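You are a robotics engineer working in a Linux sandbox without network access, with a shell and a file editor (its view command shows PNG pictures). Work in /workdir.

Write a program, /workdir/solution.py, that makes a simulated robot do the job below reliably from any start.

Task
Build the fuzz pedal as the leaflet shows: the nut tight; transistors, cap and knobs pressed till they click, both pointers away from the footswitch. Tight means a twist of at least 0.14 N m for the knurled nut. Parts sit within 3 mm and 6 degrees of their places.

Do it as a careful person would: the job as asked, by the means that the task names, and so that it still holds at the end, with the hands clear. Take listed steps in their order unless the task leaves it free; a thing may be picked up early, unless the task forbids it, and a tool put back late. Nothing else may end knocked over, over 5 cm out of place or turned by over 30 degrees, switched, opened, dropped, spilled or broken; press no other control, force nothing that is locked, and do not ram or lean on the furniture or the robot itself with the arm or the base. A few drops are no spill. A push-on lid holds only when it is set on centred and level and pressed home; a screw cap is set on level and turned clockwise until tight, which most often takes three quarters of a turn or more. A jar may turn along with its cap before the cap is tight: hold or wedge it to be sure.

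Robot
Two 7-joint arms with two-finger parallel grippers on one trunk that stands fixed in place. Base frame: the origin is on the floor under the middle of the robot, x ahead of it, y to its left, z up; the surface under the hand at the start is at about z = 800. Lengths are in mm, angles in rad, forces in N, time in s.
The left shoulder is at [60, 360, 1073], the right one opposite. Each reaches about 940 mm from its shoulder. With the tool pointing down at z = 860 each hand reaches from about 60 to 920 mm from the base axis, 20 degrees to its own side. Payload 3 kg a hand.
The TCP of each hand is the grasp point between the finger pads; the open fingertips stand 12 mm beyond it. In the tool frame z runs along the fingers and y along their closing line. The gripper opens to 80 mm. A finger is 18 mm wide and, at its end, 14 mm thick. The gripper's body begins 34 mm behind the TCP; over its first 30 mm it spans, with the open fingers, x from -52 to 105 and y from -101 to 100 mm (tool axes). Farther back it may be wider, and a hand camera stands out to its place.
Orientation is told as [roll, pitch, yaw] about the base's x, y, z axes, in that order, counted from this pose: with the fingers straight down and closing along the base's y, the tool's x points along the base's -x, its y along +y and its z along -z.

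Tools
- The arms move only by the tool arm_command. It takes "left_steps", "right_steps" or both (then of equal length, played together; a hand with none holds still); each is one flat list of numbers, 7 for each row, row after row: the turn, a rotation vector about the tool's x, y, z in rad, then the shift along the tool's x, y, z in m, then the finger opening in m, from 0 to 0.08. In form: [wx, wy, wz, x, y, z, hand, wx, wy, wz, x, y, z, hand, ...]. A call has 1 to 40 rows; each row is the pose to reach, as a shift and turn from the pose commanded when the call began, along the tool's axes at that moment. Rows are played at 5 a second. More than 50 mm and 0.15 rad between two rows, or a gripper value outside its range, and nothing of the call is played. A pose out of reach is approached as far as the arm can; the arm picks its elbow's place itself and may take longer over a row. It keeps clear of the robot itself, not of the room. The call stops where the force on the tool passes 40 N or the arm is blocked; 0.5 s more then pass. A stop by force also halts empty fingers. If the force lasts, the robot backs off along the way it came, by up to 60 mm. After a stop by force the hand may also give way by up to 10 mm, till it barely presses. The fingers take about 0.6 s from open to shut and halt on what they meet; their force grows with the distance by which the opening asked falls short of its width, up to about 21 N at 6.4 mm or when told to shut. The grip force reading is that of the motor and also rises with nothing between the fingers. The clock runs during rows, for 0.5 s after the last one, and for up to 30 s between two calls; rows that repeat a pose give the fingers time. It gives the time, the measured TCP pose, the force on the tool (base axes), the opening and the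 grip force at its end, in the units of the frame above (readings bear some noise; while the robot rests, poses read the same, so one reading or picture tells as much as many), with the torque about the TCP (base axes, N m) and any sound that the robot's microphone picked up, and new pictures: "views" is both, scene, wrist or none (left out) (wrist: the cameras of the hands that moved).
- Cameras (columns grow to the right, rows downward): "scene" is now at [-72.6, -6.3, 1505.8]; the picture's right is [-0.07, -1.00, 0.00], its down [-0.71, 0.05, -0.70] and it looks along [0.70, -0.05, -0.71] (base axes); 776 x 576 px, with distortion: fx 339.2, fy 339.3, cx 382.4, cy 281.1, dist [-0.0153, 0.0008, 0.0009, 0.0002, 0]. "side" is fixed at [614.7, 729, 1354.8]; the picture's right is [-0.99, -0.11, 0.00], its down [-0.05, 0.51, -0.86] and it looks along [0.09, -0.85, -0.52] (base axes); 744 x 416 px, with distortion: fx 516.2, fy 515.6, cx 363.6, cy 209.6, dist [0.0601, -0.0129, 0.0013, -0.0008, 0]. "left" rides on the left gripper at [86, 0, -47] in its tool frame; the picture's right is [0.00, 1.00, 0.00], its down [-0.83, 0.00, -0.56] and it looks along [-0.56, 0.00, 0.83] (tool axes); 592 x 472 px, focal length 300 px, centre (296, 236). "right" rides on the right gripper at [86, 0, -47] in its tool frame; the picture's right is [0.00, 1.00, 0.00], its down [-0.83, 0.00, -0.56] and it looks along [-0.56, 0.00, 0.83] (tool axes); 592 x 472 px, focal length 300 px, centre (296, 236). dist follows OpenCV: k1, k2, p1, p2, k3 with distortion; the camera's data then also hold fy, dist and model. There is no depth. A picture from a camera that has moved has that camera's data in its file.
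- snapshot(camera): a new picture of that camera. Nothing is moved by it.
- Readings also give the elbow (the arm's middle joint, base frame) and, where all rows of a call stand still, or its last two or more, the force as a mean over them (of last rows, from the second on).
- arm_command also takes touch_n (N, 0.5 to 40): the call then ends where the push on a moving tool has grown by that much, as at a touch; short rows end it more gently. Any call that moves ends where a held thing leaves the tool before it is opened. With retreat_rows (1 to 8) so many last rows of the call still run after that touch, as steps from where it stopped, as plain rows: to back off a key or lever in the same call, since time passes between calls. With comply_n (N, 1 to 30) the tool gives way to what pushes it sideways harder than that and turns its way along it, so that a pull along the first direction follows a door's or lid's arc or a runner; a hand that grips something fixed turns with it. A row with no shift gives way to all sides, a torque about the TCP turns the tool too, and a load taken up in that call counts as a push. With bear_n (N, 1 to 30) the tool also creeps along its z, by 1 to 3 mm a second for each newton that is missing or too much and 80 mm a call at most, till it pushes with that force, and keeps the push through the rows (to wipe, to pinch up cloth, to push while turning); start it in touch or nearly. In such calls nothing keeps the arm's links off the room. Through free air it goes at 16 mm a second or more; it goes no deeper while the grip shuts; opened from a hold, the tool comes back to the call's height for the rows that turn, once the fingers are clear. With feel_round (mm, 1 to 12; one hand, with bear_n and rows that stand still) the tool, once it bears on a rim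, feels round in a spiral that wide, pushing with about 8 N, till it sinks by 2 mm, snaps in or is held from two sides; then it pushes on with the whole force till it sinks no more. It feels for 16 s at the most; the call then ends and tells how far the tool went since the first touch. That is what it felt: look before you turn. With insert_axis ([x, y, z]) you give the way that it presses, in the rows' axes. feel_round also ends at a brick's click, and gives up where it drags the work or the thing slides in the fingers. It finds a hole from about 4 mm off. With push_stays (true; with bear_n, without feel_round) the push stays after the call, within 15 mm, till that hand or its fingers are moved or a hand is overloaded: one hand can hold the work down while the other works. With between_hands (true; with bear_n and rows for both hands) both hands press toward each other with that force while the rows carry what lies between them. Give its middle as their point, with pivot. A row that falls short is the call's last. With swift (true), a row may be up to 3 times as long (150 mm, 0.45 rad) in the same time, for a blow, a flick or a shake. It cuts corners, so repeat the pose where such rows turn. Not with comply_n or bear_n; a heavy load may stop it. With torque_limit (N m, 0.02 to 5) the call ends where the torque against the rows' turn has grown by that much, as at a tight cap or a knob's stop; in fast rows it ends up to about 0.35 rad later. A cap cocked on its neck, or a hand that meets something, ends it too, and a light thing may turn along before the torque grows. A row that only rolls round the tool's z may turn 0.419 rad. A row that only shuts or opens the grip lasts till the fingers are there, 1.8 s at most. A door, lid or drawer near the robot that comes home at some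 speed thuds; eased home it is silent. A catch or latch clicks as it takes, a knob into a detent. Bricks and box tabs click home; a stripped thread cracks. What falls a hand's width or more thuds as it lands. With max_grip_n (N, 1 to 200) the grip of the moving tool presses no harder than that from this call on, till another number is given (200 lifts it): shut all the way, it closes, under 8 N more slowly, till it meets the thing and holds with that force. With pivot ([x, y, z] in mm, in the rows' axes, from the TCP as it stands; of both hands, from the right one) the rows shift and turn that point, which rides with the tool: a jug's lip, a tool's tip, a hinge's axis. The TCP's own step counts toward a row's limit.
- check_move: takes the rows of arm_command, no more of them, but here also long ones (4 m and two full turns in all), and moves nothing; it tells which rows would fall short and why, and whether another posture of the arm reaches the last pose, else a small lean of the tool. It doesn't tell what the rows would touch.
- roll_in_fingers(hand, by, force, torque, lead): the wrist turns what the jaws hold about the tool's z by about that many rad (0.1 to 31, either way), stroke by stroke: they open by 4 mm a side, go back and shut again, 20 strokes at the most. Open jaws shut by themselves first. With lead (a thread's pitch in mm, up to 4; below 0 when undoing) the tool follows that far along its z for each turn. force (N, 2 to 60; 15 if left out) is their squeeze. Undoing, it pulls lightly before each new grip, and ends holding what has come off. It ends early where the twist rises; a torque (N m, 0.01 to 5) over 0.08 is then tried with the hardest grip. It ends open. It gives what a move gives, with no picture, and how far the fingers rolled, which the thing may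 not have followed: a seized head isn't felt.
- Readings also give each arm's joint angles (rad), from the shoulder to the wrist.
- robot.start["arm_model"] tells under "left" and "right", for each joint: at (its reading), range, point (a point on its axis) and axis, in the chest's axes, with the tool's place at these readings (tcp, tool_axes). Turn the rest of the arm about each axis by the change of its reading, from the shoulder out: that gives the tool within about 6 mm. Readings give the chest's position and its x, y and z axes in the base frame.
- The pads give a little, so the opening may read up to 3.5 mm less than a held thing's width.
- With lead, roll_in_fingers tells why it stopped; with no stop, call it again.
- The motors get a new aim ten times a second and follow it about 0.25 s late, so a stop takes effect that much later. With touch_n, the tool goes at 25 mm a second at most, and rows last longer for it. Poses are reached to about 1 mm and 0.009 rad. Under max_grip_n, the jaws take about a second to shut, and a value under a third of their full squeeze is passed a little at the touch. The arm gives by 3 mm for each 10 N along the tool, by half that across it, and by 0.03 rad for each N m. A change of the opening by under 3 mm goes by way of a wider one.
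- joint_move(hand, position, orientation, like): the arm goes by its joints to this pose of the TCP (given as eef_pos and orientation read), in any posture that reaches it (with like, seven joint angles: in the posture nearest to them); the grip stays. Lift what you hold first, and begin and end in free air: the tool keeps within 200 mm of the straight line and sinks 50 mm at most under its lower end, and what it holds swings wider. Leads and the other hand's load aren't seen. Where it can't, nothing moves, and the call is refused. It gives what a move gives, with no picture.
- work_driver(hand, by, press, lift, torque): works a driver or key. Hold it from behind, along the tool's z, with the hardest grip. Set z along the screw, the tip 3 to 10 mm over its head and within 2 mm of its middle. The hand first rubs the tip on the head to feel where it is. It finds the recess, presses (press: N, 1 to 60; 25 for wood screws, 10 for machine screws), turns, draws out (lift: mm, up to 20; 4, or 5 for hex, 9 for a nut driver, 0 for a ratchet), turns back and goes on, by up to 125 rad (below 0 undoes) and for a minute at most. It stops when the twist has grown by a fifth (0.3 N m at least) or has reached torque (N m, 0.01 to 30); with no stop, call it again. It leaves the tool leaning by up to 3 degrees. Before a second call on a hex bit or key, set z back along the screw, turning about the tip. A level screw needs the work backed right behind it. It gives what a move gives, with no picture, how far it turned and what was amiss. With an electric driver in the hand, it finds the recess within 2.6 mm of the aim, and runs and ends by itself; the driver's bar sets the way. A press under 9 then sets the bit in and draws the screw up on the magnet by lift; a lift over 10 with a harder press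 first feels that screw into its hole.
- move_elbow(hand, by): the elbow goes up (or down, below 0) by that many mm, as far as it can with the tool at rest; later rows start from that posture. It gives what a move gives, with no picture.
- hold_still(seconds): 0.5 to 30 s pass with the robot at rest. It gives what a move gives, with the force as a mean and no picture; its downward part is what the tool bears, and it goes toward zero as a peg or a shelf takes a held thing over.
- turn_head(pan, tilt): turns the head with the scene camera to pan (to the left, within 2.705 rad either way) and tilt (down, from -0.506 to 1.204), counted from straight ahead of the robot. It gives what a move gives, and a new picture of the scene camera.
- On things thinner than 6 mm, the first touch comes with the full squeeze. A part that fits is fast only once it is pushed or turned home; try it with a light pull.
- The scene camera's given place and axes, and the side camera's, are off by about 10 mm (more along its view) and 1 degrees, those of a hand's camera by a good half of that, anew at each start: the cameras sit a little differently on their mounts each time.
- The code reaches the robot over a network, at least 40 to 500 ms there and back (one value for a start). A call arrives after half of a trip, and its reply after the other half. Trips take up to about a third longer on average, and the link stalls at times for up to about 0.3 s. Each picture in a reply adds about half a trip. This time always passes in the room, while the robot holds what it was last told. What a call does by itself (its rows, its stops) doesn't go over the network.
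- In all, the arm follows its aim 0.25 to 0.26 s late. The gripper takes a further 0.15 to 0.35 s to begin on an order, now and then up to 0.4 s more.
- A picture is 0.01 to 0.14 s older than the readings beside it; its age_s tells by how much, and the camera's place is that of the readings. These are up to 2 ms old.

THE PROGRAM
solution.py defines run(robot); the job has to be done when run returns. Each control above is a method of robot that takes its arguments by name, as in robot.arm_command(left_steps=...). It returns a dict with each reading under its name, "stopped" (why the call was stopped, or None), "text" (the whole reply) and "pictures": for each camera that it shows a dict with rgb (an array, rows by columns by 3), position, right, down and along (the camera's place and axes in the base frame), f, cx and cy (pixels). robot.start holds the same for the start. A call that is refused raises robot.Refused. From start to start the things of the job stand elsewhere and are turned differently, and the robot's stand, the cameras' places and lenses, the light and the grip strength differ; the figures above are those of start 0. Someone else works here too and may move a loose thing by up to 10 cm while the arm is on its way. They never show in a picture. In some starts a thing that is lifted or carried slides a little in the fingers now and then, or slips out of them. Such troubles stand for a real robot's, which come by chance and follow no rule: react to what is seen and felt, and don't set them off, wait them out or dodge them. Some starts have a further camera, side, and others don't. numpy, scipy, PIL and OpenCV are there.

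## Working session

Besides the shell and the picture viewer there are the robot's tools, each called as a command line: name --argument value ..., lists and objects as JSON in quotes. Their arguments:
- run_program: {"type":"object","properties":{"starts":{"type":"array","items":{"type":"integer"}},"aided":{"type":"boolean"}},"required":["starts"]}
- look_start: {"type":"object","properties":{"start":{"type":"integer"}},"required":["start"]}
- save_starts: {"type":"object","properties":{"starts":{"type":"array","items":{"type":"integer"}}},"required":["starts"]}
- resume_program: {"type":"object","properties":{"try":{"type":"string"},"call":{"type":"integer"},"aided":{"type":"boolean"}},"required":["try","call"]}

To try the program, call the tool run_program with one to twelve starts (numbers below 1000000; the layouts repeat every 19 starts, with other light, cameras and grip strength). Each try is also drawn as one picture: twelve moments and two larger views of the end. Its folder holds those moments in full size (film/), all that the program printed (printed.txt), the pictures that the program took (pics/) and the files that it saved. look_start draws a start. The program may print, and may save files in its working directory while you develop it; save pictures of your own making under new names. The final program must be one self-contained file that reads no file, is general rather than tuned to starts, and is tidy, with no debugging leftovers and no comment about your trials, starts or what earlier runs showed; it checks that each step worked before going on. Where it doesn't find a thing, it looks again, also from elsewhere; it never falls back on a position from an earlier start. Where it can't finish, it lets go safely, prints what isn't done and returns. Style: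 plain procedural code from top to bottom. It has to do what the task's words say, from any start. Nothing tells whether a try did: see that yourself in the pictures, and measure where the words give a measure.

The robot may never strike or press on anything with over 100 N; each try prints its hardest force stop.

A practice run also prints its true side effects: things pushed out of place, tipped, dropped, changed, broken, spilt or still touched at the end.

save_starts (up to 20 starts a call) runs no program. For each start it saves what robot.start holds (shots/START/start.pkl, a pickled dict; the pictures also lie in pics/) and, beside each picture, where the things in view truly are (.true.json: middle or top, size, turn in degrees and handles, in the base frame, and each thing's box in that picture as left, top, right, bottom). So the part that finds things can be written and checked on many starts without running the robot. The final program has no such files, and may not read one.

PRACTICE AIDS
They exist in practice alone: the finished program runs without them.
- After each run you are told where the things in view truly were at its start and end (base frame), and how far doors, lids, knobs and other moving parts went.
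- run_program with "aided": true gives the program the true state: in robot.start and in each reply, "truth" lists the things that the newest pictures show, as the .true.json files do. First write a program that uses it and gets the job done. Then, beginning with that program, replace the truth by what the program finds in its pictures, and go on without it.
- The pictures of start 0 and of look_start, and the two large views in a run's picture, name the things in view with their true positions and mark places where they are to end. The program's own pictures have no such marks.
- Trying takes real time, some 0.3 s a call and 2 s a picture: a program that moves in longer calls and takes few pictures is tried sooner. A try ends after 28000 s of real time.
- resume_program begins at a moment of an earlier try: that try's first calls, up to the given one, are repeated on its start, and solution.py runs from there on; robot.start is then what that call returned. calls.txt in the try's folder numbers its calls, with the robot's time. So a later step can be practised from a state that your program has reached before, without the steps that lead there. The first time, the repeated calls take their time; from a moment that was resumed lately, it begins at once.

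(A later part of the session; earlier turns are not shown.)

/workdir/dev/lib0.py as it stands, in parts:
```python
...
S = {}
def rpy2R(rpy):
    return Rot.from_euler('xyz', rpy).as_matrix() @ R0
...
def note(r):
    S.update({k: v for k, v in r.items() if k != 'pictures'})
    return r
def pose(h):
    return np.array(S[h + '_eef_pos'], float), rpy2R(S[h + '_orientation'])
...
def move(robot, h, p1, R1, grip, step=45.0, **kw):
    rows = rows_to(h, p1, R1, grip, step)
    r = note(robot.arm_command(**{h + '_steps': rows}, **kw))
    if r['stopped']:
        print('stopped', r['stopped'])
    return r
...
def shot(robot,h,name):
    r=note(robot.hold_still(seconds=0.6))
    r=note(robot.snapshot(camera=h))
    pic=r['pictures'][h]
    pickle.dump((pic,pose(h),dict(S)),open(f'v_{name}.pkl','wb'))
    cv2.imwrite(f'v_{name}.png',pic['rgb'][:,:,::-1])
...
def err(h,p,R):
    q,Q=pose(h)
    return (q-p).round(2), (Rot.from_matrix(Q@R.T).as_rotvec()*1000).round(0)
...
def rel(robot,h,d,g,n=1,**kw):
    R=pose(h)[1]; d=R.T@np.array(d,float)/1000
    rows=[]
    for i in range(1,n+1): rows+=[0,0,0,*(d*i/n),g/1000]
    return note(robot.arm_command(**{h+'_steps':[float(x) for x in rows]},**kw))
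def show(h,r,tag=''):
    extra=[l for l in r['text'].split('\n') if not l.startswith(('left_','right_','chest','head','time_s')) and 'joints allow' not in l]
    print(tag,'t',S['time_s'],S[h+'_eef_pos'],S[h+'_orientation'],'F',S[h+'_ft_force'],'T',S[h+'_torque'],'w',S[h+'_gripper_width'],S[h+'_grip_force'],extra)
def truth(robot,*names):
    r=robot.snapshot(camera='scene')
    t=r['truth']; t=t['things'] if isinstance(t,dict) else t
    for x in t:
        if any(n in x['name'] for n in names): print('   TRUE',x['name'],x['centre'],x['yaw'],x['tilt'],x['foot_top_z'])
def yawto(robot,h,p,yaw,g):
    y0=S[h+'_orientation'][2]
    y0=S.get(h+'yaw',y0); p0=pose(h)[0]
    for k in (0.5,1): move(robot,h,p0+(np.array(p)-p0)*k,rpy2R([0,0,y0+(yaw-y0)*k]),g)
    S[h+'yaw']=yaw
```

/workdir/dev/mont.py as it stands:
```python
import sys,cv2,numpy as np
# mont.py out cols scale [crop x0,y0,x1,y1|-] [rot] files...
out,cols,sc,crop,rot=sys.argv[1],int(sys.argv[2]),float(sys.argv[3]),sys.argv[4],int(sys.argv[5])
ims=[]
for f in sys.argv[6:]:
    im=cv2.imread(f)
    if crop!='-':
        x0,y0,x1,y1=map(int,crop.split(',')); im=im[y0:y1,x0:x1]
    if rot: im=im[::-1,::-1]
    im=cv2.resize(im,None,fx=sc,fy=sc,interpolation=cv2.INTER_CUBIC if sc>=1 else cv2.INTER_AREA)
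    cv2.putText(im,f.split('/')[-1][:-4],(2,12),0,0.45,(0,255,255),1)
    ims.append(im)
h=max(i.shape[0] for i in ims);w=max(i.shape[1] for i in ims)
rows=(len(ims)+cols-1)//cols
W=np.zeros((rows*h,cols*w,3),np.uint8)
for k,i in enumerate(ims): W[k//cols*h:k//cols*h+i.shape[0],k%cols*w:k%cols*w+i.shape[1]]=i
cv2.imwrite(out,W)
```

```bash
cd /workdir; P=runs/006_start0; head -12 $P/printed.txt; python3 dev/mont.py dev/m.png 2 1.5 50,100,542,472 1 $P/v_{held,over,down,done}.png
```

```text
  fine 0 [-0.9  1.2  0.1] [ 2.  5. -7.]
  fine 1 [0.1 0.4 0.1] [ 2. -4.  2.]
  fine 2 [ 0.2 -0.8  0. ] [ 0. -4.  2.]
  fine 3 [-0.2  0.4  0.3] [2. 5. 2.]
  fine 4 [-0.1 -0.8  0.2] [2. 5. 2.]
(array([-0.1, -0.8,  0.2]), array([2., 5., 2.]))
  fine 0 [1.1 0.6 0.6] [-9. -4.  2.]
  fine 1 [-0.5 -0.8 -1.1] [-0. -3. -8.]
  fine 2 [0.  0.4 0.4] [2. 6. 2.]
  fine 3 [-0.2  0.4 -0.5] [ 0. -3.  2.]
  fine 4 [-0.4 -0.1 -1.2] [ 0. -3.  2.]
grip t 21.0 [660.5, -99.7, 828.8] [0.0, 0.003, -3.14] F [-0.2, -0.6, -0.4] T [0.02, 0.01, -0.02] w 47.0 21.4 []
```

View /workdir/dev/m.png

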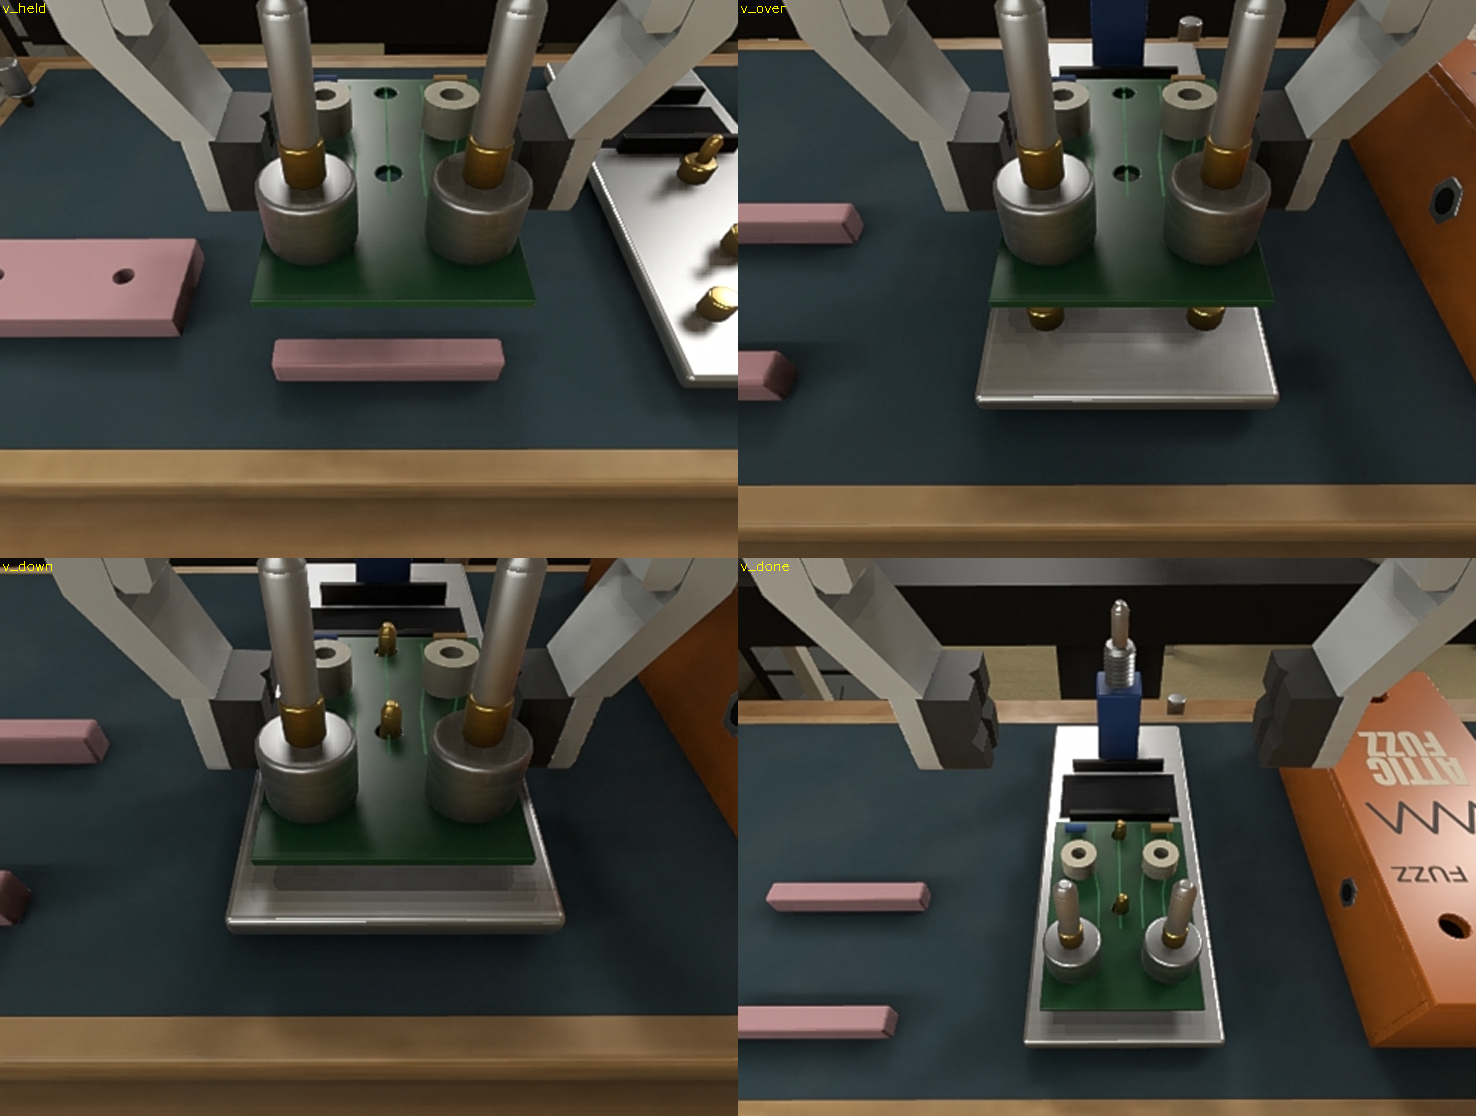

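```bash
cd /workdir; cat dev/lib0.py - > solution.py <<'E'

def run(robot):
    note(robot.start)
    h='right'
    R=rpy2R([0,0,np.pi])
    def st(d,g=30,w=(0,0,0)):
        p0,Q=pose(h); q0=np.array(S[h+'_joint angles'])
        note(robot.arm_command(right_steps=[float(x) for x in (*(Q.T@np.array(w)),*(Q.T@np.array(d)/1000),g/1000)]))
        p1,Q1=pose(h)
        print(d,w,'->',(p1-p0).round(1),(Rot.from_matrix(Q1@Q.T).as_rotvec()*1000).round(0),((np.array(S[h+'_joint angles'])-q0)*1000).round(0))
    for d in [(0,.3,0)]*3+[(0,-.3,0)]*3+[(0,.1,0),(0,.1,0),(0,-.1,0),(0,0,0),(0,0,0)]+[(.3,0,0)]*3+[(-.3,0,0)]*2+[(0,0,-2)]*3+[(0,.3,-2),(0,-.3,-2),(0,.3,-2),(.3,0,-2),(-.3,0,-2),(0,0,2),(0,0,2)]: st(d)
    for w in [(0,.003,0)]*2+[(0,-.003,0)]*2: st((0,0,0),w=w)
    for d in [(0,1,0),(0,1,0),(0,-1,0),(0,-1,0),(0,3,0),(0,-3,0)]: st(d)
    p0=pose(h)[0]
    for k in range(3):
        note(robot.hold_still(seconds=2)); print(pose(h)[0]-p0)
E
```

```text
(no output)
```

resume_program --try "006_start0" --call 46 --aided true

```text
start 0: the program ran to its end; ended at 82 s after 39 calls; force stops 0; side effects: none; picture: runs/007_start0/film.png
truly, at the start (base frame, mm): fuzz circuit board middle [659.0, -100.0, 840.0], turned -90.0 degrees; nine volt battery middle [777.0, -156.0, 816.0], turned -79.0 degrees; pedal cover middle [615.0, 105.0, 829.0], turned -90.0 degrees; germanium transistor middle [556.0, -246.0, 820.0], turned 81.0 degrees; germanium transistor middle [509.0, 32.0, 808.0], turned 86.0 degrees; knurled nut middle [730.0, 124.0, 805.0], turned 60.0 degrees; footswitch cap middle [491.0, 107.0, 806.0], turned 45.0 degrees; pointer knob middle [729.0, 248.0, 808.0], turned -48.0 degrees; pointer knob middle [753.0, 76.0, 808.0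], turned -98.0 degrees; jack plug middle [768.0, -260.0, 807.0], turned -90.0 degrees; jack plug middle [768.0, -300.0, 807.0], turned -90.0 degrees; fuzz pedal leaflet middle [615.0, -485.0, 933.0], turned -90.0 degrees; jack plug middle [776.0, -133.0, 807.0], turned -74.0 degrees; jack plug middle [765.0, -95.0, 807.0], turned -74.0 degrees; cell tester middle [800.0, -420.0, 814.0], turned -90.0 degrees; pedal base middle [615.0, 0.0, 846.0], turned -90.0 degrees
truly, at the end (base frame, mm): fuzz circuit board middle [647.0, 0.0, 846.0], turned -90.0 degrees; nine volt battery middle [777.0, -156.0, 816.0], turned -79.0 degrees; pedal cover middle [615.0, 105.0, 829.0], turned -90.0 degrees; germanium transistor middle [556.0, -246.0, 820.0], turned 81.0 degrees; germanium transistor middle [509.0, 32.0, 808.0], turned 86.0 degrees; knurled nut middle [730.0, 124.0, 805.0], turned 60.0 degrees; footswitch cap middle [491.0, 107.0, 806.0], turned 45.0 degrees; pointer knob middle [729.0, 248.0, 808.0], turned -48.0 degrees; pointer knob middle [753.0, 76.0, 808.0], turned -98.0 degrees; pedal base middle [615.0, 0.0, 846.0], turned -90.0 degrees; pedal work board middle [615.0, 0.0, 810.0], turned -90.0 degrees; cable tester test button middle [812.0, 20.0, 842.0], slid to -0.0 (shut 0.0, open 3.0); jack plug middle [765.0, -95.0, 807.0], turned -74.0 degrees; cable tester in socket middle [822.0, -30.0, 841.0], turned to 0.0 degrees (shut 0.0, open 30.0); cable tester out socket middle [822.0, 70.0, 841.0], turned to 0.0 degrees (shut 0.0, open 30.0); cable tester middle [830.0, 20.0, 820.0], turned -90.0 degrees
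truly, parts that move: cable tester in socket turns from 0 (shut) to 30 (open) degrees: 0 at the start, 0 to 0 on the way, 0 at the end; cable tester test button slides from 0 (shut) to 3 (open) mm: -0 at the start, -0 to -0 on the way, -0 at the end; cable tester out socket turns from 0 (shut) to 30 (open) degrees: 0 at the start, 0 to 0 on the way, 0 at the end
  0. ] [0. 0. 0.] [0. 0. 0. 0. 0. 0. 0.]
(0, 0.1, 0) (0, 0, 0) -> [-1.3  0.3 -0.1] [0. 0. 0.] [ 0. -2.  1.  5.  0. -1.  2.]
(0, 0.1, 0) (0, 0, 0) -> [ 0.4 -0.2 -0.1] [0. 0. 0.] [ 0.  2. -1. -2.  0.  0. -2.]
(0, -0.1, 0) (0, 0, 0) -> [0. 0. 0.] [0. 0. 0.] [0. 0. 0. 0. 0. 0. 0.]
(0, 0, 0) (0, 0, 0) -> [0. 0. 0.] [0. 0. 0.] [0. 0. 0. 0. 0. 0. 0.]
(0, 0, 0) (0, 0, 0) -> [0. 0. 0.] [0. 0. 0.] [0. 0. 0. 0. 0. 0. 0.]
(0.3, 0, 0) (0, 0, 0) -> [0.  0.1 0. ] [0. 0. 0.] [0. 0. 0. 0. 0. 0. 0.]
(0.3, 0, 0) (0, 0, 0) -> [ 0.9 -0.2 -0.2] [0. 0. 0.] [ 0.  1.  0. -3. -1.  1. -2.]
(0.3, 0, 0) (0, 0, 0) -> [0. 0. 0.] [0. 0. 0.] [0. 0. 0. 0. 0. 0. 2.]
(-0.3, 0, 0) (0, 0, 0) -> [0.1 0.  0. ] [0. 0. 0.] [0. 0. 0. 0. 0. 0. 0.]
(-0.3, 0, 0) (0, 0, 0) -> [-0.1  0.1  0. ] [0. 0. 0.] [0. 0. 0. 0. 0. 0. 0.]
(0, 0, -2) (0, 0, 0) -> [-0.8  0.  -1.9] [0. 0. 0.] [ 0.  0.  0.  3.  0. -5.  2.]
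(0, 0, -2) (0, 0, 0) -> [-0.1  0.1 -2.1] [0. 0. 0.] [ 2.  4. -2.  2. -2. -2.  0.]
(0, 0, -2) (0, 0, 0) -> [ 0.1 -0.2 -2.1] [0. 0. 0.] [ 0.  3. -2.  0. -2. -3.  2.]
(0, 0.3, -2) (0, 0, 0) -> [ 0.   0.2 -2.1] [0. 0. 0.] [ 2.  4. -2.  0. -2. -4.  0.]
(0, -0.3, -2) (0, 0, 0) -> [ 0.7  0.1 -1.3] [0. 0. 0.] [ 2.  3.  0. -3. -1. -1.  0.]
(0, 0.3, -2) (0, 0, 0) -> [ 0.1 -0.2 -2.3] [0. 0. 0.] [ 0.  4. -1.  0. -2. -4.  1.]
(0.3, 0, -2) (0, 0, 0) -> [ 0.2  0.  -2.2] [0. 0. 0.] [ 1.  3. -2.  0. -2. -3.  0.]
(-0.3, 0, -2) (0, 0, 0) -> [-0.1  0.1 -1.9] [0. 0. 0.] [ 0.  4. -2.  0. -2. -2.  2.]
(0, 0, 2) (0, 0, 0) -> [0.2 0.2 2. ] [0. 0. 0.] [ 0. -4.  2.  0.  2.  2.  0.]
(0, 0, 2) (0, 0, 0) -> [-0.1 -0.2  2.1] [0. 0. 0.] [-1. -3.  2.  0.  2.  3. -2.]
(0, 0, 0) (0, 0.003, 0) -> [ 0.   0.  -0.1] [0. 0. 0.] [ 0.  2. -2.  0.  0.  0.  0.]
(0, 0, 0) (0, 0.003, 0) -> [-0.8  0.2 -0.2] [0. 8. 0.] [-2.  1.  3. -4.  5.  9. -3.]
(0, 0, 0) (0, -0.003, 0) -> [0.  0.1 0. ] [0. 0. 0.] [2. 0. 0. 0. 0. 0. 0.]
(0, 0, 0) (0, -0.003, 0) -> [ 0.3 -0.1  0.1] [-0. -8. -0.] [  0.  -3.  -1.   5.  -5. -11.   3.]
(0, 1, 0) (0, 0, 0) -> [-0.2  0.9 -0.2] [0. 0. 0.] [ 1.  2.  0. -1.  0.  2.  2.]
(0, 1, 0) (0, 0, 0) -> [0.1 1.1 0.1] [0. 0. 0.] [ 4.  1. -2. -4. -2.  2.  2.]
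(0, -1, 0) (0, 0, 0) -> [-0.2 -1.  -0.2] [0. 0. 0.] [-4. -1.  2.  4.  2. -2. -2.]
(0, -1, 0) (0, 0, 0) -> [ 0.1 -1.1  0.1] [0. 0. 0.] [-1. -2.  0.  1.  0. -2. -2.]
(0, 3, 0) (0, 0, 0) -> [0.  2.7 0.2] [-2.  0.  0.] [ 5.  3. -2. -8. -2.  6.  4.]
(0, -3, 0) (0, 0, 0) -> [-0.1 -2.5 -0.4] [ 2. -0. -0.] [-5. -3.  2.  8.  2. -6. -2.]
[ 0.1 -0.1  0. ]
[ 0.1 -0.1  0. ]
[ 0.1 -0.1  0. ]
```

```bash
cd /workdir; cat >> dev/lib0.py <<'E'
def runin(robot,h,p,R,g,up=16,n=4,tol=0.25,verbose=True):
    p=np.array(p,float)
    move(robot,h,p+[0,0,up],R,g)
    r=rel(robot,h,[0,0,-up],g,n=2)
    for i in range(n):
        q,Q=pose(h); e,w=err(h,p,R)
        if verbose: print('  runin',i,e,w)
        if abs(e[:2]).max()<tol and abs(w).max()<4: break
        wv=Rot.from_matrix(Q.T@R).as_rotvec()
        rows=[]
        for u in (up,up,up/2,0): rows+=[*wv,*(Q.T@(p-q+[0,0,u])/1000),g/1000]
        note(robot.arm_command(**{h+'_steps':[float(x) for x in rows]}))
E
cat dev/lib0.py - > solution.py <<'E'

def run(robot):
    note(robot.start)
    h='right'
    R=rpy2R([0,0,0]); S['rightyaw']=np.pi
    rel(robot,h,[0,0,40],40)
    yawto(robot,h,[509,32,930],0,30)
    runin(robot,h,[509,32,845],R,24); shot(robot,h,'pre')
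    r=rel(robot,h,[0,0,-26],24,n=2); show(h,r,'at')
    r=rel(robot,h,[0,0,0],0); show(h,r,'grip')
    r=rel(robot,h,[0,0,90],0,n=3); show(h,r,'lift'); shot(robot,h,'held'); truth(robot,'trans')
    move(robot,h,[631,14,909],R,0)
    runin(robot,h,[631,14,856],R,0); shot(robot,h,'over')
    for k in range(9):
        r=rel(robot,h,[0,0,-2],0,touch_n=3); show(h,r,'down')
        if r['stopped']: break
    shot(robot,h,'down');truth(robot,'trans')
    for f in (3,6,10,15):
        r=rel(robot,h,[0,0,0],0,n=8,bear_n=f); show(h,r,f'bear{f}')
    r=rel(robot,h,[0,0,1.5],0); show(h,r,'pull')
    r=rel(robot,h,[0,0,0],20); show(h,r,'open')
    r=rel(robot,h,[0,0,40],20,n=2); shot(robot,h,'done');truth(robot,'trans','board')
E
```

```text
(no output)
```

resume_program --try "006_start0" --call 46 --aided true

```text
start 0: the program ran to its end; ended at 91 s after 37 calls; force stops 1, the hardest at 40 N; side effects: none; picture: runs/008_start0/film.png
truly, at the start (base frame, mm): fuzz circuit board middle [659.0, -100.0, 840.0], turned -90.0 degrees; nine volt battery middle [777.0, -156.0, 816.0], turned -79.0 degrees; pedal cover middle [615.0, 105.0, 829.0], turned -90.0 degrees; germanium transistor middle [556.0, -246.0, 820.0], turned 81.0 degrees; germanium transistor middle [509.0, 32.0, 808.0], turned 86.0 degrees; knurled nut middle [730.0, 124.0, 805.0], turned 60.0 degrees; footswitch cap middle [491.0, 107.0, 806.0], turned 45.0 degrees; pointer knob middle [729.0, 248.0, 808.0], turned -48.0 degrees; pointer knob middle [753.0, 76.0, 808.0], turned -98.0 degrees; jack plug middle [768.0, -260.0, 807.0], turned -90.0 degrees; jack plug middle [768.0, -300.0, 807.0], turned -90.0 degrees; fuzz pedal leaflet middle [615.0, -485.0, 933.0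], turned -90.0 degrees; jack plug middle [776.0, -133.0, 807.0], turned -74.0 degrees; jack plug middle [765.0, -95.0, 807.0], turned -74.0 degrees; cell tester middle [800.0, -420.0, 814.0], turned -90.0 degrees; pedal base middle [615.0, 0.0, 846.0], turned -90.0 degrees
truly, at the end (base frame, mm): fuzz circuit board middle [653.0, 5.0, 853.0], turned -76.0 degrees; nine volt battery middle [777.0, -156.0, 816.0], turned -79.0 degrees; pedal cover middle [615.0, 105.0, 829.0], turned -90.0 degrees; germanium transistor middle [556.0, -246.0, 820.0], turned 81.0 degrees; germanium transistor middle [634.0, 12.0, 850.0], turned 82.0 degrees; knurled nut middle [730.0, 124.0, 805.0], turned 60.0 degrees; footswitch cap middle [491.0, 107.0, 806.0], turned 45.0 degrees; pointer knob middle [729.0, 248.0, 808.0], turned -48.0 degrees; pointer knob middle [753.0, 76.0, 808.0], turned -98.0 degrees; pedal base middle [615.0, -1.0, 846.0], turned -90.0 degrees; pedal work board middle [615.0, 0.0, 810.0], turned -90.0 degrees; cable tester test button middle [812.0, 20.0, 842.0], slid to -0.0 (shut 0.0, open 3.0); jack plug middle [765.0, -95.0, 807.0], turned -74.0 degrees; cable tester in socket middle [822.0, -30.0, 841.0], turned to 0.0 degrees (shut 0.0, open 30.0); cable tester out socket middle [822.0, 70.0, 841.0], turned to 0.0 degrees (shut 0.0, open 30.0); cable tester middle [830.0, 20.0, 820.0], turned -90.0 degrees
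truly, parts that move: cable tester test button slides from 0 (shut) to 3 (open) mm: -0 at the start, -0 to -0 on the way, -0 at the end; cable tester in socket turns from 0 (shut) to 30 (open) degrees: 0 at the start, 0 to 0 on the way, 0 at the end; cable tester out socket turns from 0 (shut) to 30 (open) degrees: 0 at the start, 0 to 0 on the way, 0 at the end
, 0.003] F [-0.4, 0.1, 0.7] T [-0.01, -0.01, -0.01] w 24.1 0.0 ['stops so far: 1, the hardest at 40 N', 'stopped in row 2 (right hand): the force on the tool passed its limit at 40 N (the readings are from after the stop); the commanded pose is now the measured one']
grip t 59.3 [508.8, 31.8, 824.5] [-0.002, 0.002, 0.003] F [-0.9, -0.4, -0.9] T [0.0, 0.04, 0.01] w 8.1 21.0 ['stops so far: 1, the hardest at 40 N']
lift t 61.3 [509.6, 32.3, 914.1] [-0.002, 0.002, 0.003] F [-0.1, -0.4, 0.7] T [0.02, -0.01, -0.01] w 8.1 21.3 ['stops so far: 1, the hardest at 40 N']
   TRUE germanium transistor [556.0, -246.0, 820.0] 81.0 0 [812.0, 829.0]
   TRUE germanium transistor [510.0, 32.0, 898.0] 86.0 0 [890.0, 907.0]
  runin 0 [-0.7  1.1  1.4] [ 2. -1. -3.]
  runin 1 [0.4 0.9 3.7] [ 5. -3. -2.]
  runin 2 [1.  1.  3.3] [ 2. -3.  0.]
  runin 3 [0.8 0.4 2.9] [ 0. -5.  2.]
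down t 74.7 [631.7, 15.0, 857.3] [0.0, 0.0, 0.004] F [0.2, 0.1, 1.4] T [0.03, 0.01, 0.0] w 8.4 21.4 ['stops so far: 1, the hardest at 40 N', "stopped in row 1 (right hand): the force on the tool changed by as much as was asked; the commanded pose now lies on the row's line, as far along as the tool got"]
   TRUE germanium transistor [556.0, -246.0, 820.0] 81.0 0 [812.0, 829.0]
   TRUE germanium transistor [632.0, 15.0, 843.0] 81.0 1 [834.0, 851.0]
bear3 t 78.5 [631.5, 15.6, 857.2] [0.0, 0.0, 0.004] F [0.0, 1.2, 3.6] T [0.0, 0.01, 0.02] w 8.4 21.0 ['stops so far: 1, the hardest at 40 N']
bear6 t 80.7 [631.6, 15.8, 857.1] [0.002, -0.002, 0.004] F [-1.1, 1.4, 5.7] T [-0.01, 0.03, 0.01] w 8.4 20.9 ['stops so far: 1, the hardest at 40 N']
bear10 t 82.9 [631.9, 16.8, 856.3] [0.004, -0.004, 0.005] F [-1.8, 3.0, 9.1] T [-0.01, -0.03, 0.01] w 8.4 21.1 ['stops so far: 1, the hardest at 40 N']
bear15 t 85.1 [632.3, 17.9, 855.4] [0.002, -0.007, 0.005] F [0.2, 2.8, 14.0] T [-0.09, -0.05, 0.02] w 8.4 21.2 ['stops so far: 1, the hardest at 40 N']
pull t 85.9 [632.2, 18.0, 855.4] [0.003, -0.007, 0.005] F [1.2, 4.2, 12.5] T [-0.02, -0.07, 0.05] w 8.4 21.1 ['stops so far: 1, the hardest at 40 N']
open t 88.4 [632.0, 17.8, 855.2] [0.003, -0.007, 0.005] F [0.3, 0.7, -0.9] T [0.01, 0.01, 0.0] w 20.5 0.1 ['stops so far: 1, the hardest at 40 N']
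   TRUE fuzz circuit board [653.0, 5.0, 853.0] -76.0 14 [823.0, 883.0]
   TRUE germanium transistor [556.0, -246.0, 820.0] 81.0 0 [812.0, 829.0]
   TRUE germanium transistor [634.0, 12.0, 850.0] 82.0 10 [840.0, 859.0]
   TRUE pedal work board [615.0, 0.0, 810.0] -90.0 0 [800.0, 820.0]
```

```bash
cd /workdir; P=runs/008_start0; head -8 $P/printed.txt | cut -c1-300; python3 dev/mont.py dev/m.png 3 1.6 100,150,492,472 1 $P/v_{pre,held,over,down,done}.png; ls $P/film
```

```text
  runin 0 [ 0.4 -0.9  0.7] [-2. -0.  2.]
  runin 1 [-0.2 -0.2 -0.5] [-2. -0.  2.]
at t 57.9 [508.8, 31.7, 824.5] [-0.002, 0.002, 0.003] F [-0.4, 0.1, 0.7] T [-0.01, -0.01, -0.01] w 24.1 0.0 ['stops so far: 1, the hardest at 40 N', 'stopped in row 2 (right hand): the force on the tool passed its limit at 40 N (the readings are from after the stop); the commanded pose is now the me
grip t 59.3 [508.8, 31.8, 824.5] [-0.002, 0.002, 0.003] F [-0.9, -0.4, -0.9] T [0.0, 0.04, 0.01] w 8.1 21.0 ['stops so far: 1, the hardest at 40 N']
lift t 61.3 [509.6, 32.3, 914.1] [-0.002, 0.002, 0.003] F [-0.1, -0.4, 0.7] T [0.02, -0.01, -0.01] w 8.1 21.3 ['stops so far: 1, the hardest at 40 N']
   TRUE germanium transistor [556.0, -246.0, 820.0] 81.0 0 [812.0, 829.0]
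   TRUE germanium transistor [510.0, 32.0, 898.0] 86.0 0 [890.0, 907.0]
  runin 0 [-0.7  1.1  1.4] [ 2. -1. -3.]
00_44s.png
01_44s.png
02_52s.png
03_58s.png
04_63s.png
05_68s.png
06_74s.png
07_76s.png
08_83s.png
09_88s.png
10_91s.png
11_91s.png
```

View /workdir/dev/m.png

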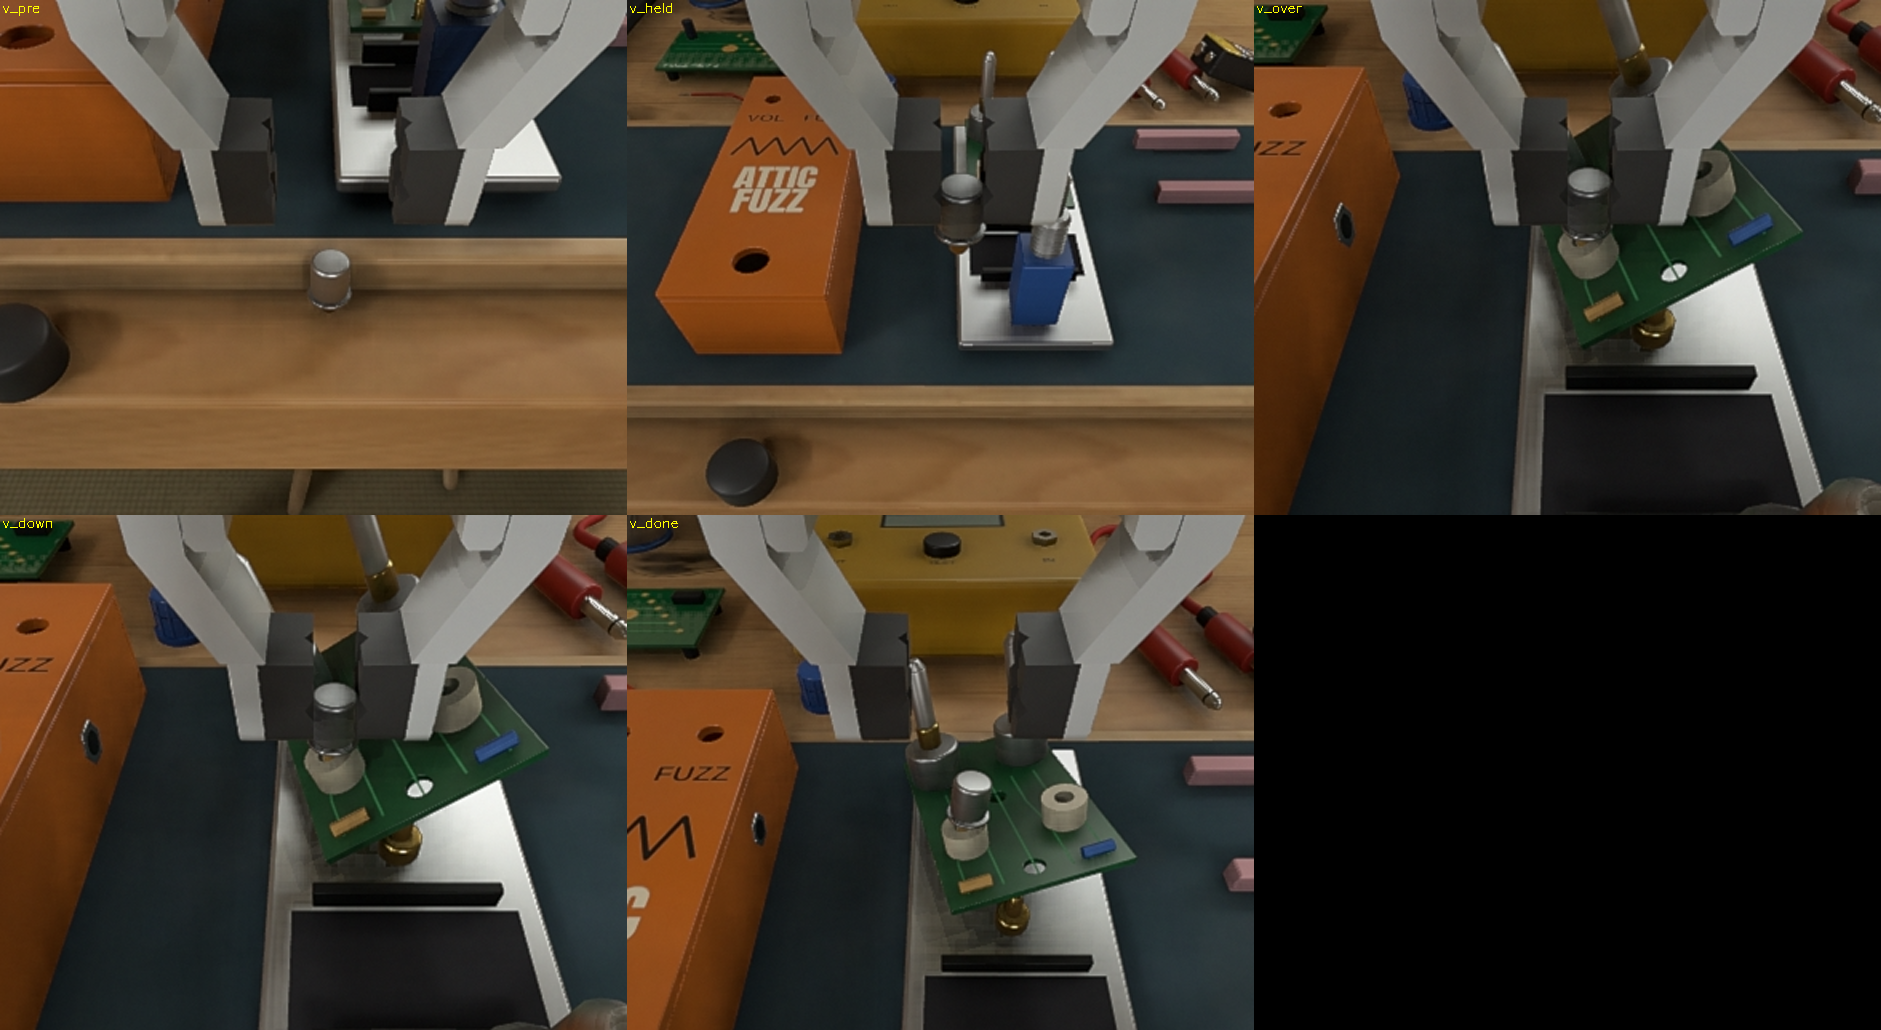

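```bash
cd /workdir; sed -i "s/and 'joints allow' not in l\]/and 'joints allow' not in l and 'stops so far' not in l]; extra=[l.replace('the force on the tool changed by as much as was asked; the commanded pose now lies on the row\\\\'s line, as far along as the tool got','TOUCH') for l in extra]/" dev/lib0.py
cat dev/lib0.py - > solution.py <<'E'

def run(robot):
    note(robot.start)
    h='right'
    R=rpy2R([0,0,np.pi])
    move(robot,h,[649,0,850],R,0)
    r=rel(robot,h,[0,0,-12],0,n=4,touch_n=3); show(h,r,'pin')
    rel(robot,h,[0,0,6],0)
    move(robot,h,[640,0,852],R,8)
    r=rel(robot,h,[0,0,-14],8,n=4,touch_n=3); show(h,r,'board')
    for f in (10,25):
        r=rel(robot,h,[0,0,0],8,n=8,bear_n=f); show(h,r,f'bear{f}')
    truth(robot,'circuit board','base')
    R=rpy2R([0,0,0]); S['rightyaw']=np.pi
    rel(robot,h,[0,0,80],30,n=2)
    yawto(robot,h,[509,32,930],0,30)
    runin(robot,h,[509,32,835],R,24)
    r=rel(robot,h,[0,0,-9.5],24,n=2,touch_n=4); show(h,r,'at')
    r=rel(robot,h,[0,0,0],0); show(h,r,'grip')
    r=rel(robot,h,[0,0,90],0,n=3); show(h,r,'lift'); truth(robot,'trans')
    move(robot,h,[631,14,909],R,0)
    runin(robot,h,[631,14,863],R,0); shot(robot,h,'over')
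    for k in range(9):
        r=rel(robot,h,[0,0,-2],0,touch_n=2); show(h,r,'down')
        if r['stopped']: break
    shot(robot,h,'down');truth(robot,'trans','circuit board')
    for f in (3,6,10,15):
        r=rel(robot,h,[0,0,0],0,n=8,bear_n=f); show(h,r,f'bear{f}');truth(robot,'trans','circuit board')
    shot(robot,h,'pressed')
    r=rel(robot,h,[0,0,0],20); show(h,r,'open')
    r=rel(robot,h,[0,0,40],20,n=2); shot(robot,h,'done');truth(robot,'trans','circuit board')
E
sed -i "s/    move(robot,h,\[649,0,850\],R,0)/    move(robot,h,[640,0,904],R,8)/; /'pin')/d; /rel(robot,h,\[0,0,6\],0)/d; s/\[640,0,852\],R,8/[632,0,858],R,0/" solution.py
python3 - <<'E'
s=open('/workdir/solution.py').read()
s=s.replace("""    move(robot,h,[640,0,904],R,8)
    move(robot,h,[632,0,858],R,0)
    r=rel(robot,h,[0,0,-14],8,n=4,touch_n=3); show(h,r,'board')
    for f in (10,25):
        r=rel(robot,h,[0,0,0],8,n=8,bear_n=f); show(h,r,f'bear{f}')
""","""    move(robot,h,[649,0,904],R,14)
    move(robot,h,[649,0,850],R,14)
    r=rel(robot,h,[0,0,-14],14,n=4,touch_n=3); show(h,r,'board')
    for f in (10,25):
        r=rel(robot,h,[0,0,0],14,n=8,bear_n=f); show(h,r,f'bear{f}')
""")
open('/workdir/solution.py','w').write(s)
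E
```

```text
(no output)
```

resume_program --try "006_start0" --call 46 --aided true

```text
start 0: the program ran to its end; ended at 94 s after 43 calls; force stops 0; side effects: none; picture: runs/009_start0/film.png
truly, at the start (base frame, mm): fuzz circuit board middle [659.0, -100.0, 840.0], turned -90.0 degrees; nine volt battery middle [777.0, -156.0, 816.0], turned -79.0 degrees; pedal cover middle [615.0, 105.0, 829.0], turned -90.0 degrees; germanium transistor middle [556.0, -246.0, 820.0], turned 81.0 degrees; germanium transistor middle [509.0, 32.0, 808.0], turned 86.0 degrees; knurled nut middle [730.0, 124.0, 805.0], turned 60.0 degrees; footswitch cap middle [491.0, 107.0, 806.0], turned 45.0 degrees; pointer knob middle [729.0, 248.0, 808.0], turned -48.0 degrees; pointer knob middle [753.0, 76.0, 808.0], turned -98.0 degrees; jack plug middle [768.0, -260.0, 807.0], turned -90.0 degrees; jack plug middle [768.0, -300.0, 807.0], turned -90.0 degrees; fuzz pedal leaflet middle [615.0, -485.0, 933.0], turned -90.0 degrees; jack plug middle [776.0, -133.0, 807.0], turned -74.0 degrees; jack plug middle [765.0, -95.0, 807.0], turned -74.0 degrees; cell tester middle [800.0, -420.0, 814.0], turned -90.0 degrees; pedal base middle [615.0, 0.0, 846.0], turned -90.0 degrees
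truly, at the end (base frame, mm): fuzz circuit board middle [647.0, 0.0, 846.0], turned -90.0 degrees; nine volt battery middle [777.0, -156.0, 816.0], turned -79.0 degrees; pedal cover middle [615.0, 105.0, 829.0], turned -90.0 degrees; germanium transistor middle [556.0, -246.0, 820.0], turned 81.0 degrees; germanium transistor middle [632.0, 13.0, 838.0], turned 81.0 degrees; knurled nut middle [730.0, 124.0, 805.0], turned 60.0 degrees; footswitch cap middle [491.0, 107.0, 806.0], turned 45.0 degrees; pointer knob middle [729.0, 248.0, 808.0], turned -48.0 degrees; pointer knob middle [753.0, 76.0, 808.0], turned -98.0 degrees; pedal base middle [615.0, 0.0, 846.0], turned -90.0 degrees; pedal work board middle [615.0, 0.0, 810.0], turned -90.0 degrees; cable tester test button middle [812.0, 20.0, 842.0], slid to -0.0 (shut 0.0, open 3.0); jack plug middle [765.0, -95.0, 807.0], turned -74.0 degrees; cable tester in socket middle [822.0, -30.0, 841.0], turned to 0.0 degrees (shut 0.0, open 30.0); cable tester out socket middle [822.0, 70.0, 841.0], turned to 0.0 degrees (shut 0.0, open 30.0); cable tester middle [830.0, 20.0, 820.0], turned -90.0 degrees
truly, parts that move: cable tester test button slides from 0 (shut) to 3 (open) mm: -0 at the start, -0 to -0 on the way, -0 at the end; cable tester in socket turns from 0 (shut) to 30 (open) degrees: 0 at the start, 0 to 0 on the way, 0 at the end; cable tester out socket turns from 0 (shut) to 30 (open) degrees: 0 at the start, 0 to 0 on the way, 0 at the end
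w 8.0 21.2 []
   TRUE germanium transistor [556.0, -246.0, 820.0] 81.0 0 [812.0, 829.0]
   TRUE germanium transistor [508.0, 32.0, 898.0] 86.0 3 [890.0, 907.0]
  runin 0 [-0.2 -0.4 -0.1] [-2. -2. -0.]
  runin 1 [0.4 0.2 0.4] [ 7.  7. -0.]
  runin 2 [ 0.   0.2 -0.6] [-2. -2. -0.]
down t 74.5 [630.7, 14.2, 861.0] [-0.002, -0.002, 0.0] F [-0.7, -0.1, 0.4] T [-0.01, 0.03, 0.01] w 8.0 21.4 []
down t 75.3 [630.8, 14.8, 859.8] [-0.002, -0.002, 0.0] F [0.1, 1.2, 2.2] T [0.01, 0.0, 0.01] w 7.9 21.0 []
down t 76.5 [630.6, 14.7, 858.4] [-0.002, -0.002, 0.0] F [0.6, 0.5, 0.3] T [-0.01, 0.01, -0.02] w 7.9 20.8 ['stopped in row 1 (right hand): TOUCH']
   TRUE fuzz circuit board [647.0, 1.0, 847.0] -90.0 5 [824.0, 870.0]
   TRUE germanium transistor [556.0, -246.0, 820.0] 81.0 0 [812.0, 829.0]
   TRUE germanium transistor [631.0, 14.0, 841.0] 84.0 4 [833.0, 850.0]
bear3 t 80.2 [630.3, 14.8, 857.6] [0.0, -0.002, 0.0] F [0.8, 2.7, 1.8] T [0.09, -0.02, -0.03] w 7.9 21.5 []
   TRUE fuzz circuit board [646.0, 5.0, 849.0] -90.0 14 [821.0, 876.0]
   TRUE germanium transistor [556.0, -246.0, 820.0] 81.0 0 [812.0, 829.0]
   TRUE germanium transistor [631.0, 15.0, 840.0] 84.0 4 [831.0, 849.0]
bear6 t 82.6 [630.5, 15.0, 856.6] [0.0, -0.003, 0.0] F [-0.4, 1.1, 6.3] T [0.05, 0.01, -0.01] w 7.9 21.2 []
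   TRUE fuzz circuit board [646.0, 6.0, 849.0] -90.0 18 [820.0, 878.0]
   TRUE germanium transistor [556.0, -246.0, 820.0] 81.0 0 [812.0, 829.0]
   TRUE germanium transistor [631.0, 15.0, 839.0] 84.0 3 [830.0, 848.0]
bear10 t 85.0 [631.2, 15.2, 855.8] [0.002, -0.005, 0.0] F [0.7, 0.8, 8.7] T [0.03, 0.0, -0.01] w 8.3 20.7 []
   TRUE fuzz circuit board [646.0, 6.0, 849.0] -90.0 18 [820.0, 878.0]
   TRUE germanium transistor [556.0, -246.0, 820.0] 81.0 0 [812.0, 829.0]
   TRUE germanium transistor [631.0, 15.0, 839.0] 83.0 1 [830.0, 847.0]
bear15 t 87.3 [631.5, 15.2, 851.7] [0.0, -0.007, 0.0] F [-0.5, 1.1, 13.9] T [-0.04, 0.0, 0.01] w 8.3 20.6 ['heard: snap']
   TRUE fuzz circuit board [646.0, 6.0, 849.0] -90.0 18 [820.0, 878.0]
   TRUE germanium transistor [556.0, -246.0, 820.0] 81.0 0 [812.0, 829.0]
   TRUE germanium transistor [631.0, 15.0, 837.0] 81.0 1 [828.0, 845.0]
open t 91.0 [631.8, 14.7, 852.4] [0.0, -0.007, 0.0] F [-0.3, 0.0, -0.6] T [0.01, 0.01, 0.02] w 20.3 0.1 []
   TRUE fuzz circuit board [647.0, 0.0, 846.0] -90.0 0 [826.0, 866.0]
   TRUE germanium transistor [556.0, -246.0, 820.0] 81.0 0 [812.0, 829.0]
   TRUE germanium transistor [632.0, 13.0, 838.0] 81.0 4 [829.0, 847.0]
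```

```bash
cd /workdir; P=$(ls -d runs/* | tail -1); head -22 $P/printed.txt | cut -c1-200; python3 dev/mont.py dev/m.png 4 2 180,200,412,472 1 $P/v_{over,down,pressed,done}.png
```

```text
board t 48.7 [648.6, 0.7, 840.3] [0.0, -0.002, -3.135] F [0.8, -0.1, 0.5] T [0.02, -0.02, -0.03] w 13.4 0.1 ['stopped in row 4 (right hand): TOUCH']
bear10 t 50.9 [649.0, 0.9, 840.2] [-0.001, 0.002, -3.135] F [-2.7, 0.5, 9.3] T [0.0, 0.04, 0.0] w 13.4 0.0 []
bear25 t 53.1 [649.3, 1.0, 840.0] [-0.002, 0.005, -3.134] F [-6.2, -5.3, 25.5] T [-0.08, 0.11, 0.03] w 13.4 0.0 []
   TRUE fuzz circuit board [648.0, 1.0, 846.0] -90.0 0 [826.0, 866.0]
   TRUE pedal base [615.0, 0.0, 846.0] -90.0 0 [812.0, 880.0]
  runin 0 [-0.2  0.1  0.2] [-2.  0. -2.]
at t 63.8 [509.2, 32.4, 825.8] [-0.002, -0.001, -0.002] F [-0.7, 0.0, -0.2] T [0.0, 0.0, 0.03] w 23.7 0.2 []
grip t 65.0 [509.2, 32.5, 825.9] [-0.002, -0.002, 0.009] F [-0.1, 0.1, 0.3] T [-0.01, 0.03, 0.02] w 8.0 20.6 []
lift t 66.2 [508.8, 32.1, 915.6] [-0.004, 0.0, 0.007] F [0.2, -0.3, -0.5] T [-0.03, -0.01, 0.0] w 8.0 21.2 []
   TRUE germanium transistor [556.0, -246.0, 820.0] 81.0 0 [812.0, 829.0]
   TRUE germanium transistor [508.0, 32.0, 898.0] 86.0 3 [890.0, 907.0]
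  runin 0 [-0.2 -0.4 -0.1] [-2. -2. -0.]
  runin 1 [0.4 0.2 0.4] [ 7.  7. -0.]
  runin 2 [ 0.   0.2 -0.6] [-2. -2. -0.]
down t 74.5 [630.7, 14.2, 861.0] [-0.002, -0.002, 0.0] F [-0.7, -0.1, 0.4] T [-0.01, 0.03, 0.01] w 8.0 21.4 []
down t 75.3 [630.8, 14.8, 859.8] [-0.002, -0.002, 0.0] F [0.1, 1.2, 2.2] T [0.01, 0.0, 0.01] w 7.9 21.0 []
down t 76.5 [630.6, 14.7, 858.4] [-0.002, -0.002, 0.0] F [0.6, 0.5, 0.3] T [-0.01, 0.01, -0.02] w 7.9 20.8 ['stopped in row 1 (right hand): TOUCH']
   TRUE fuzz circuit board [647.0, 1.0, 847.0] -90.0 5 [824.0, 870.0]
   TRUE germanium transistor [556.0, -246.0, 820.0] 81.0 0 [812.0, 829.0]
   TRUE germanium transistor [631.0, 14.0, 841.0] 84.0 4 [833.0, 850.0]
bear3 t 80.2 [630.3, 14.8, 857.6] [0.0, -0.002, 0.0] F [0.8, 2.7, 1.8] T [0.09, -0.02, -0.03] w 7.9 21.5 []
   TRUE fuzz circuit board [646.0, 5.0, 849.0] -90.0 14 [821.0, 876.0]
```

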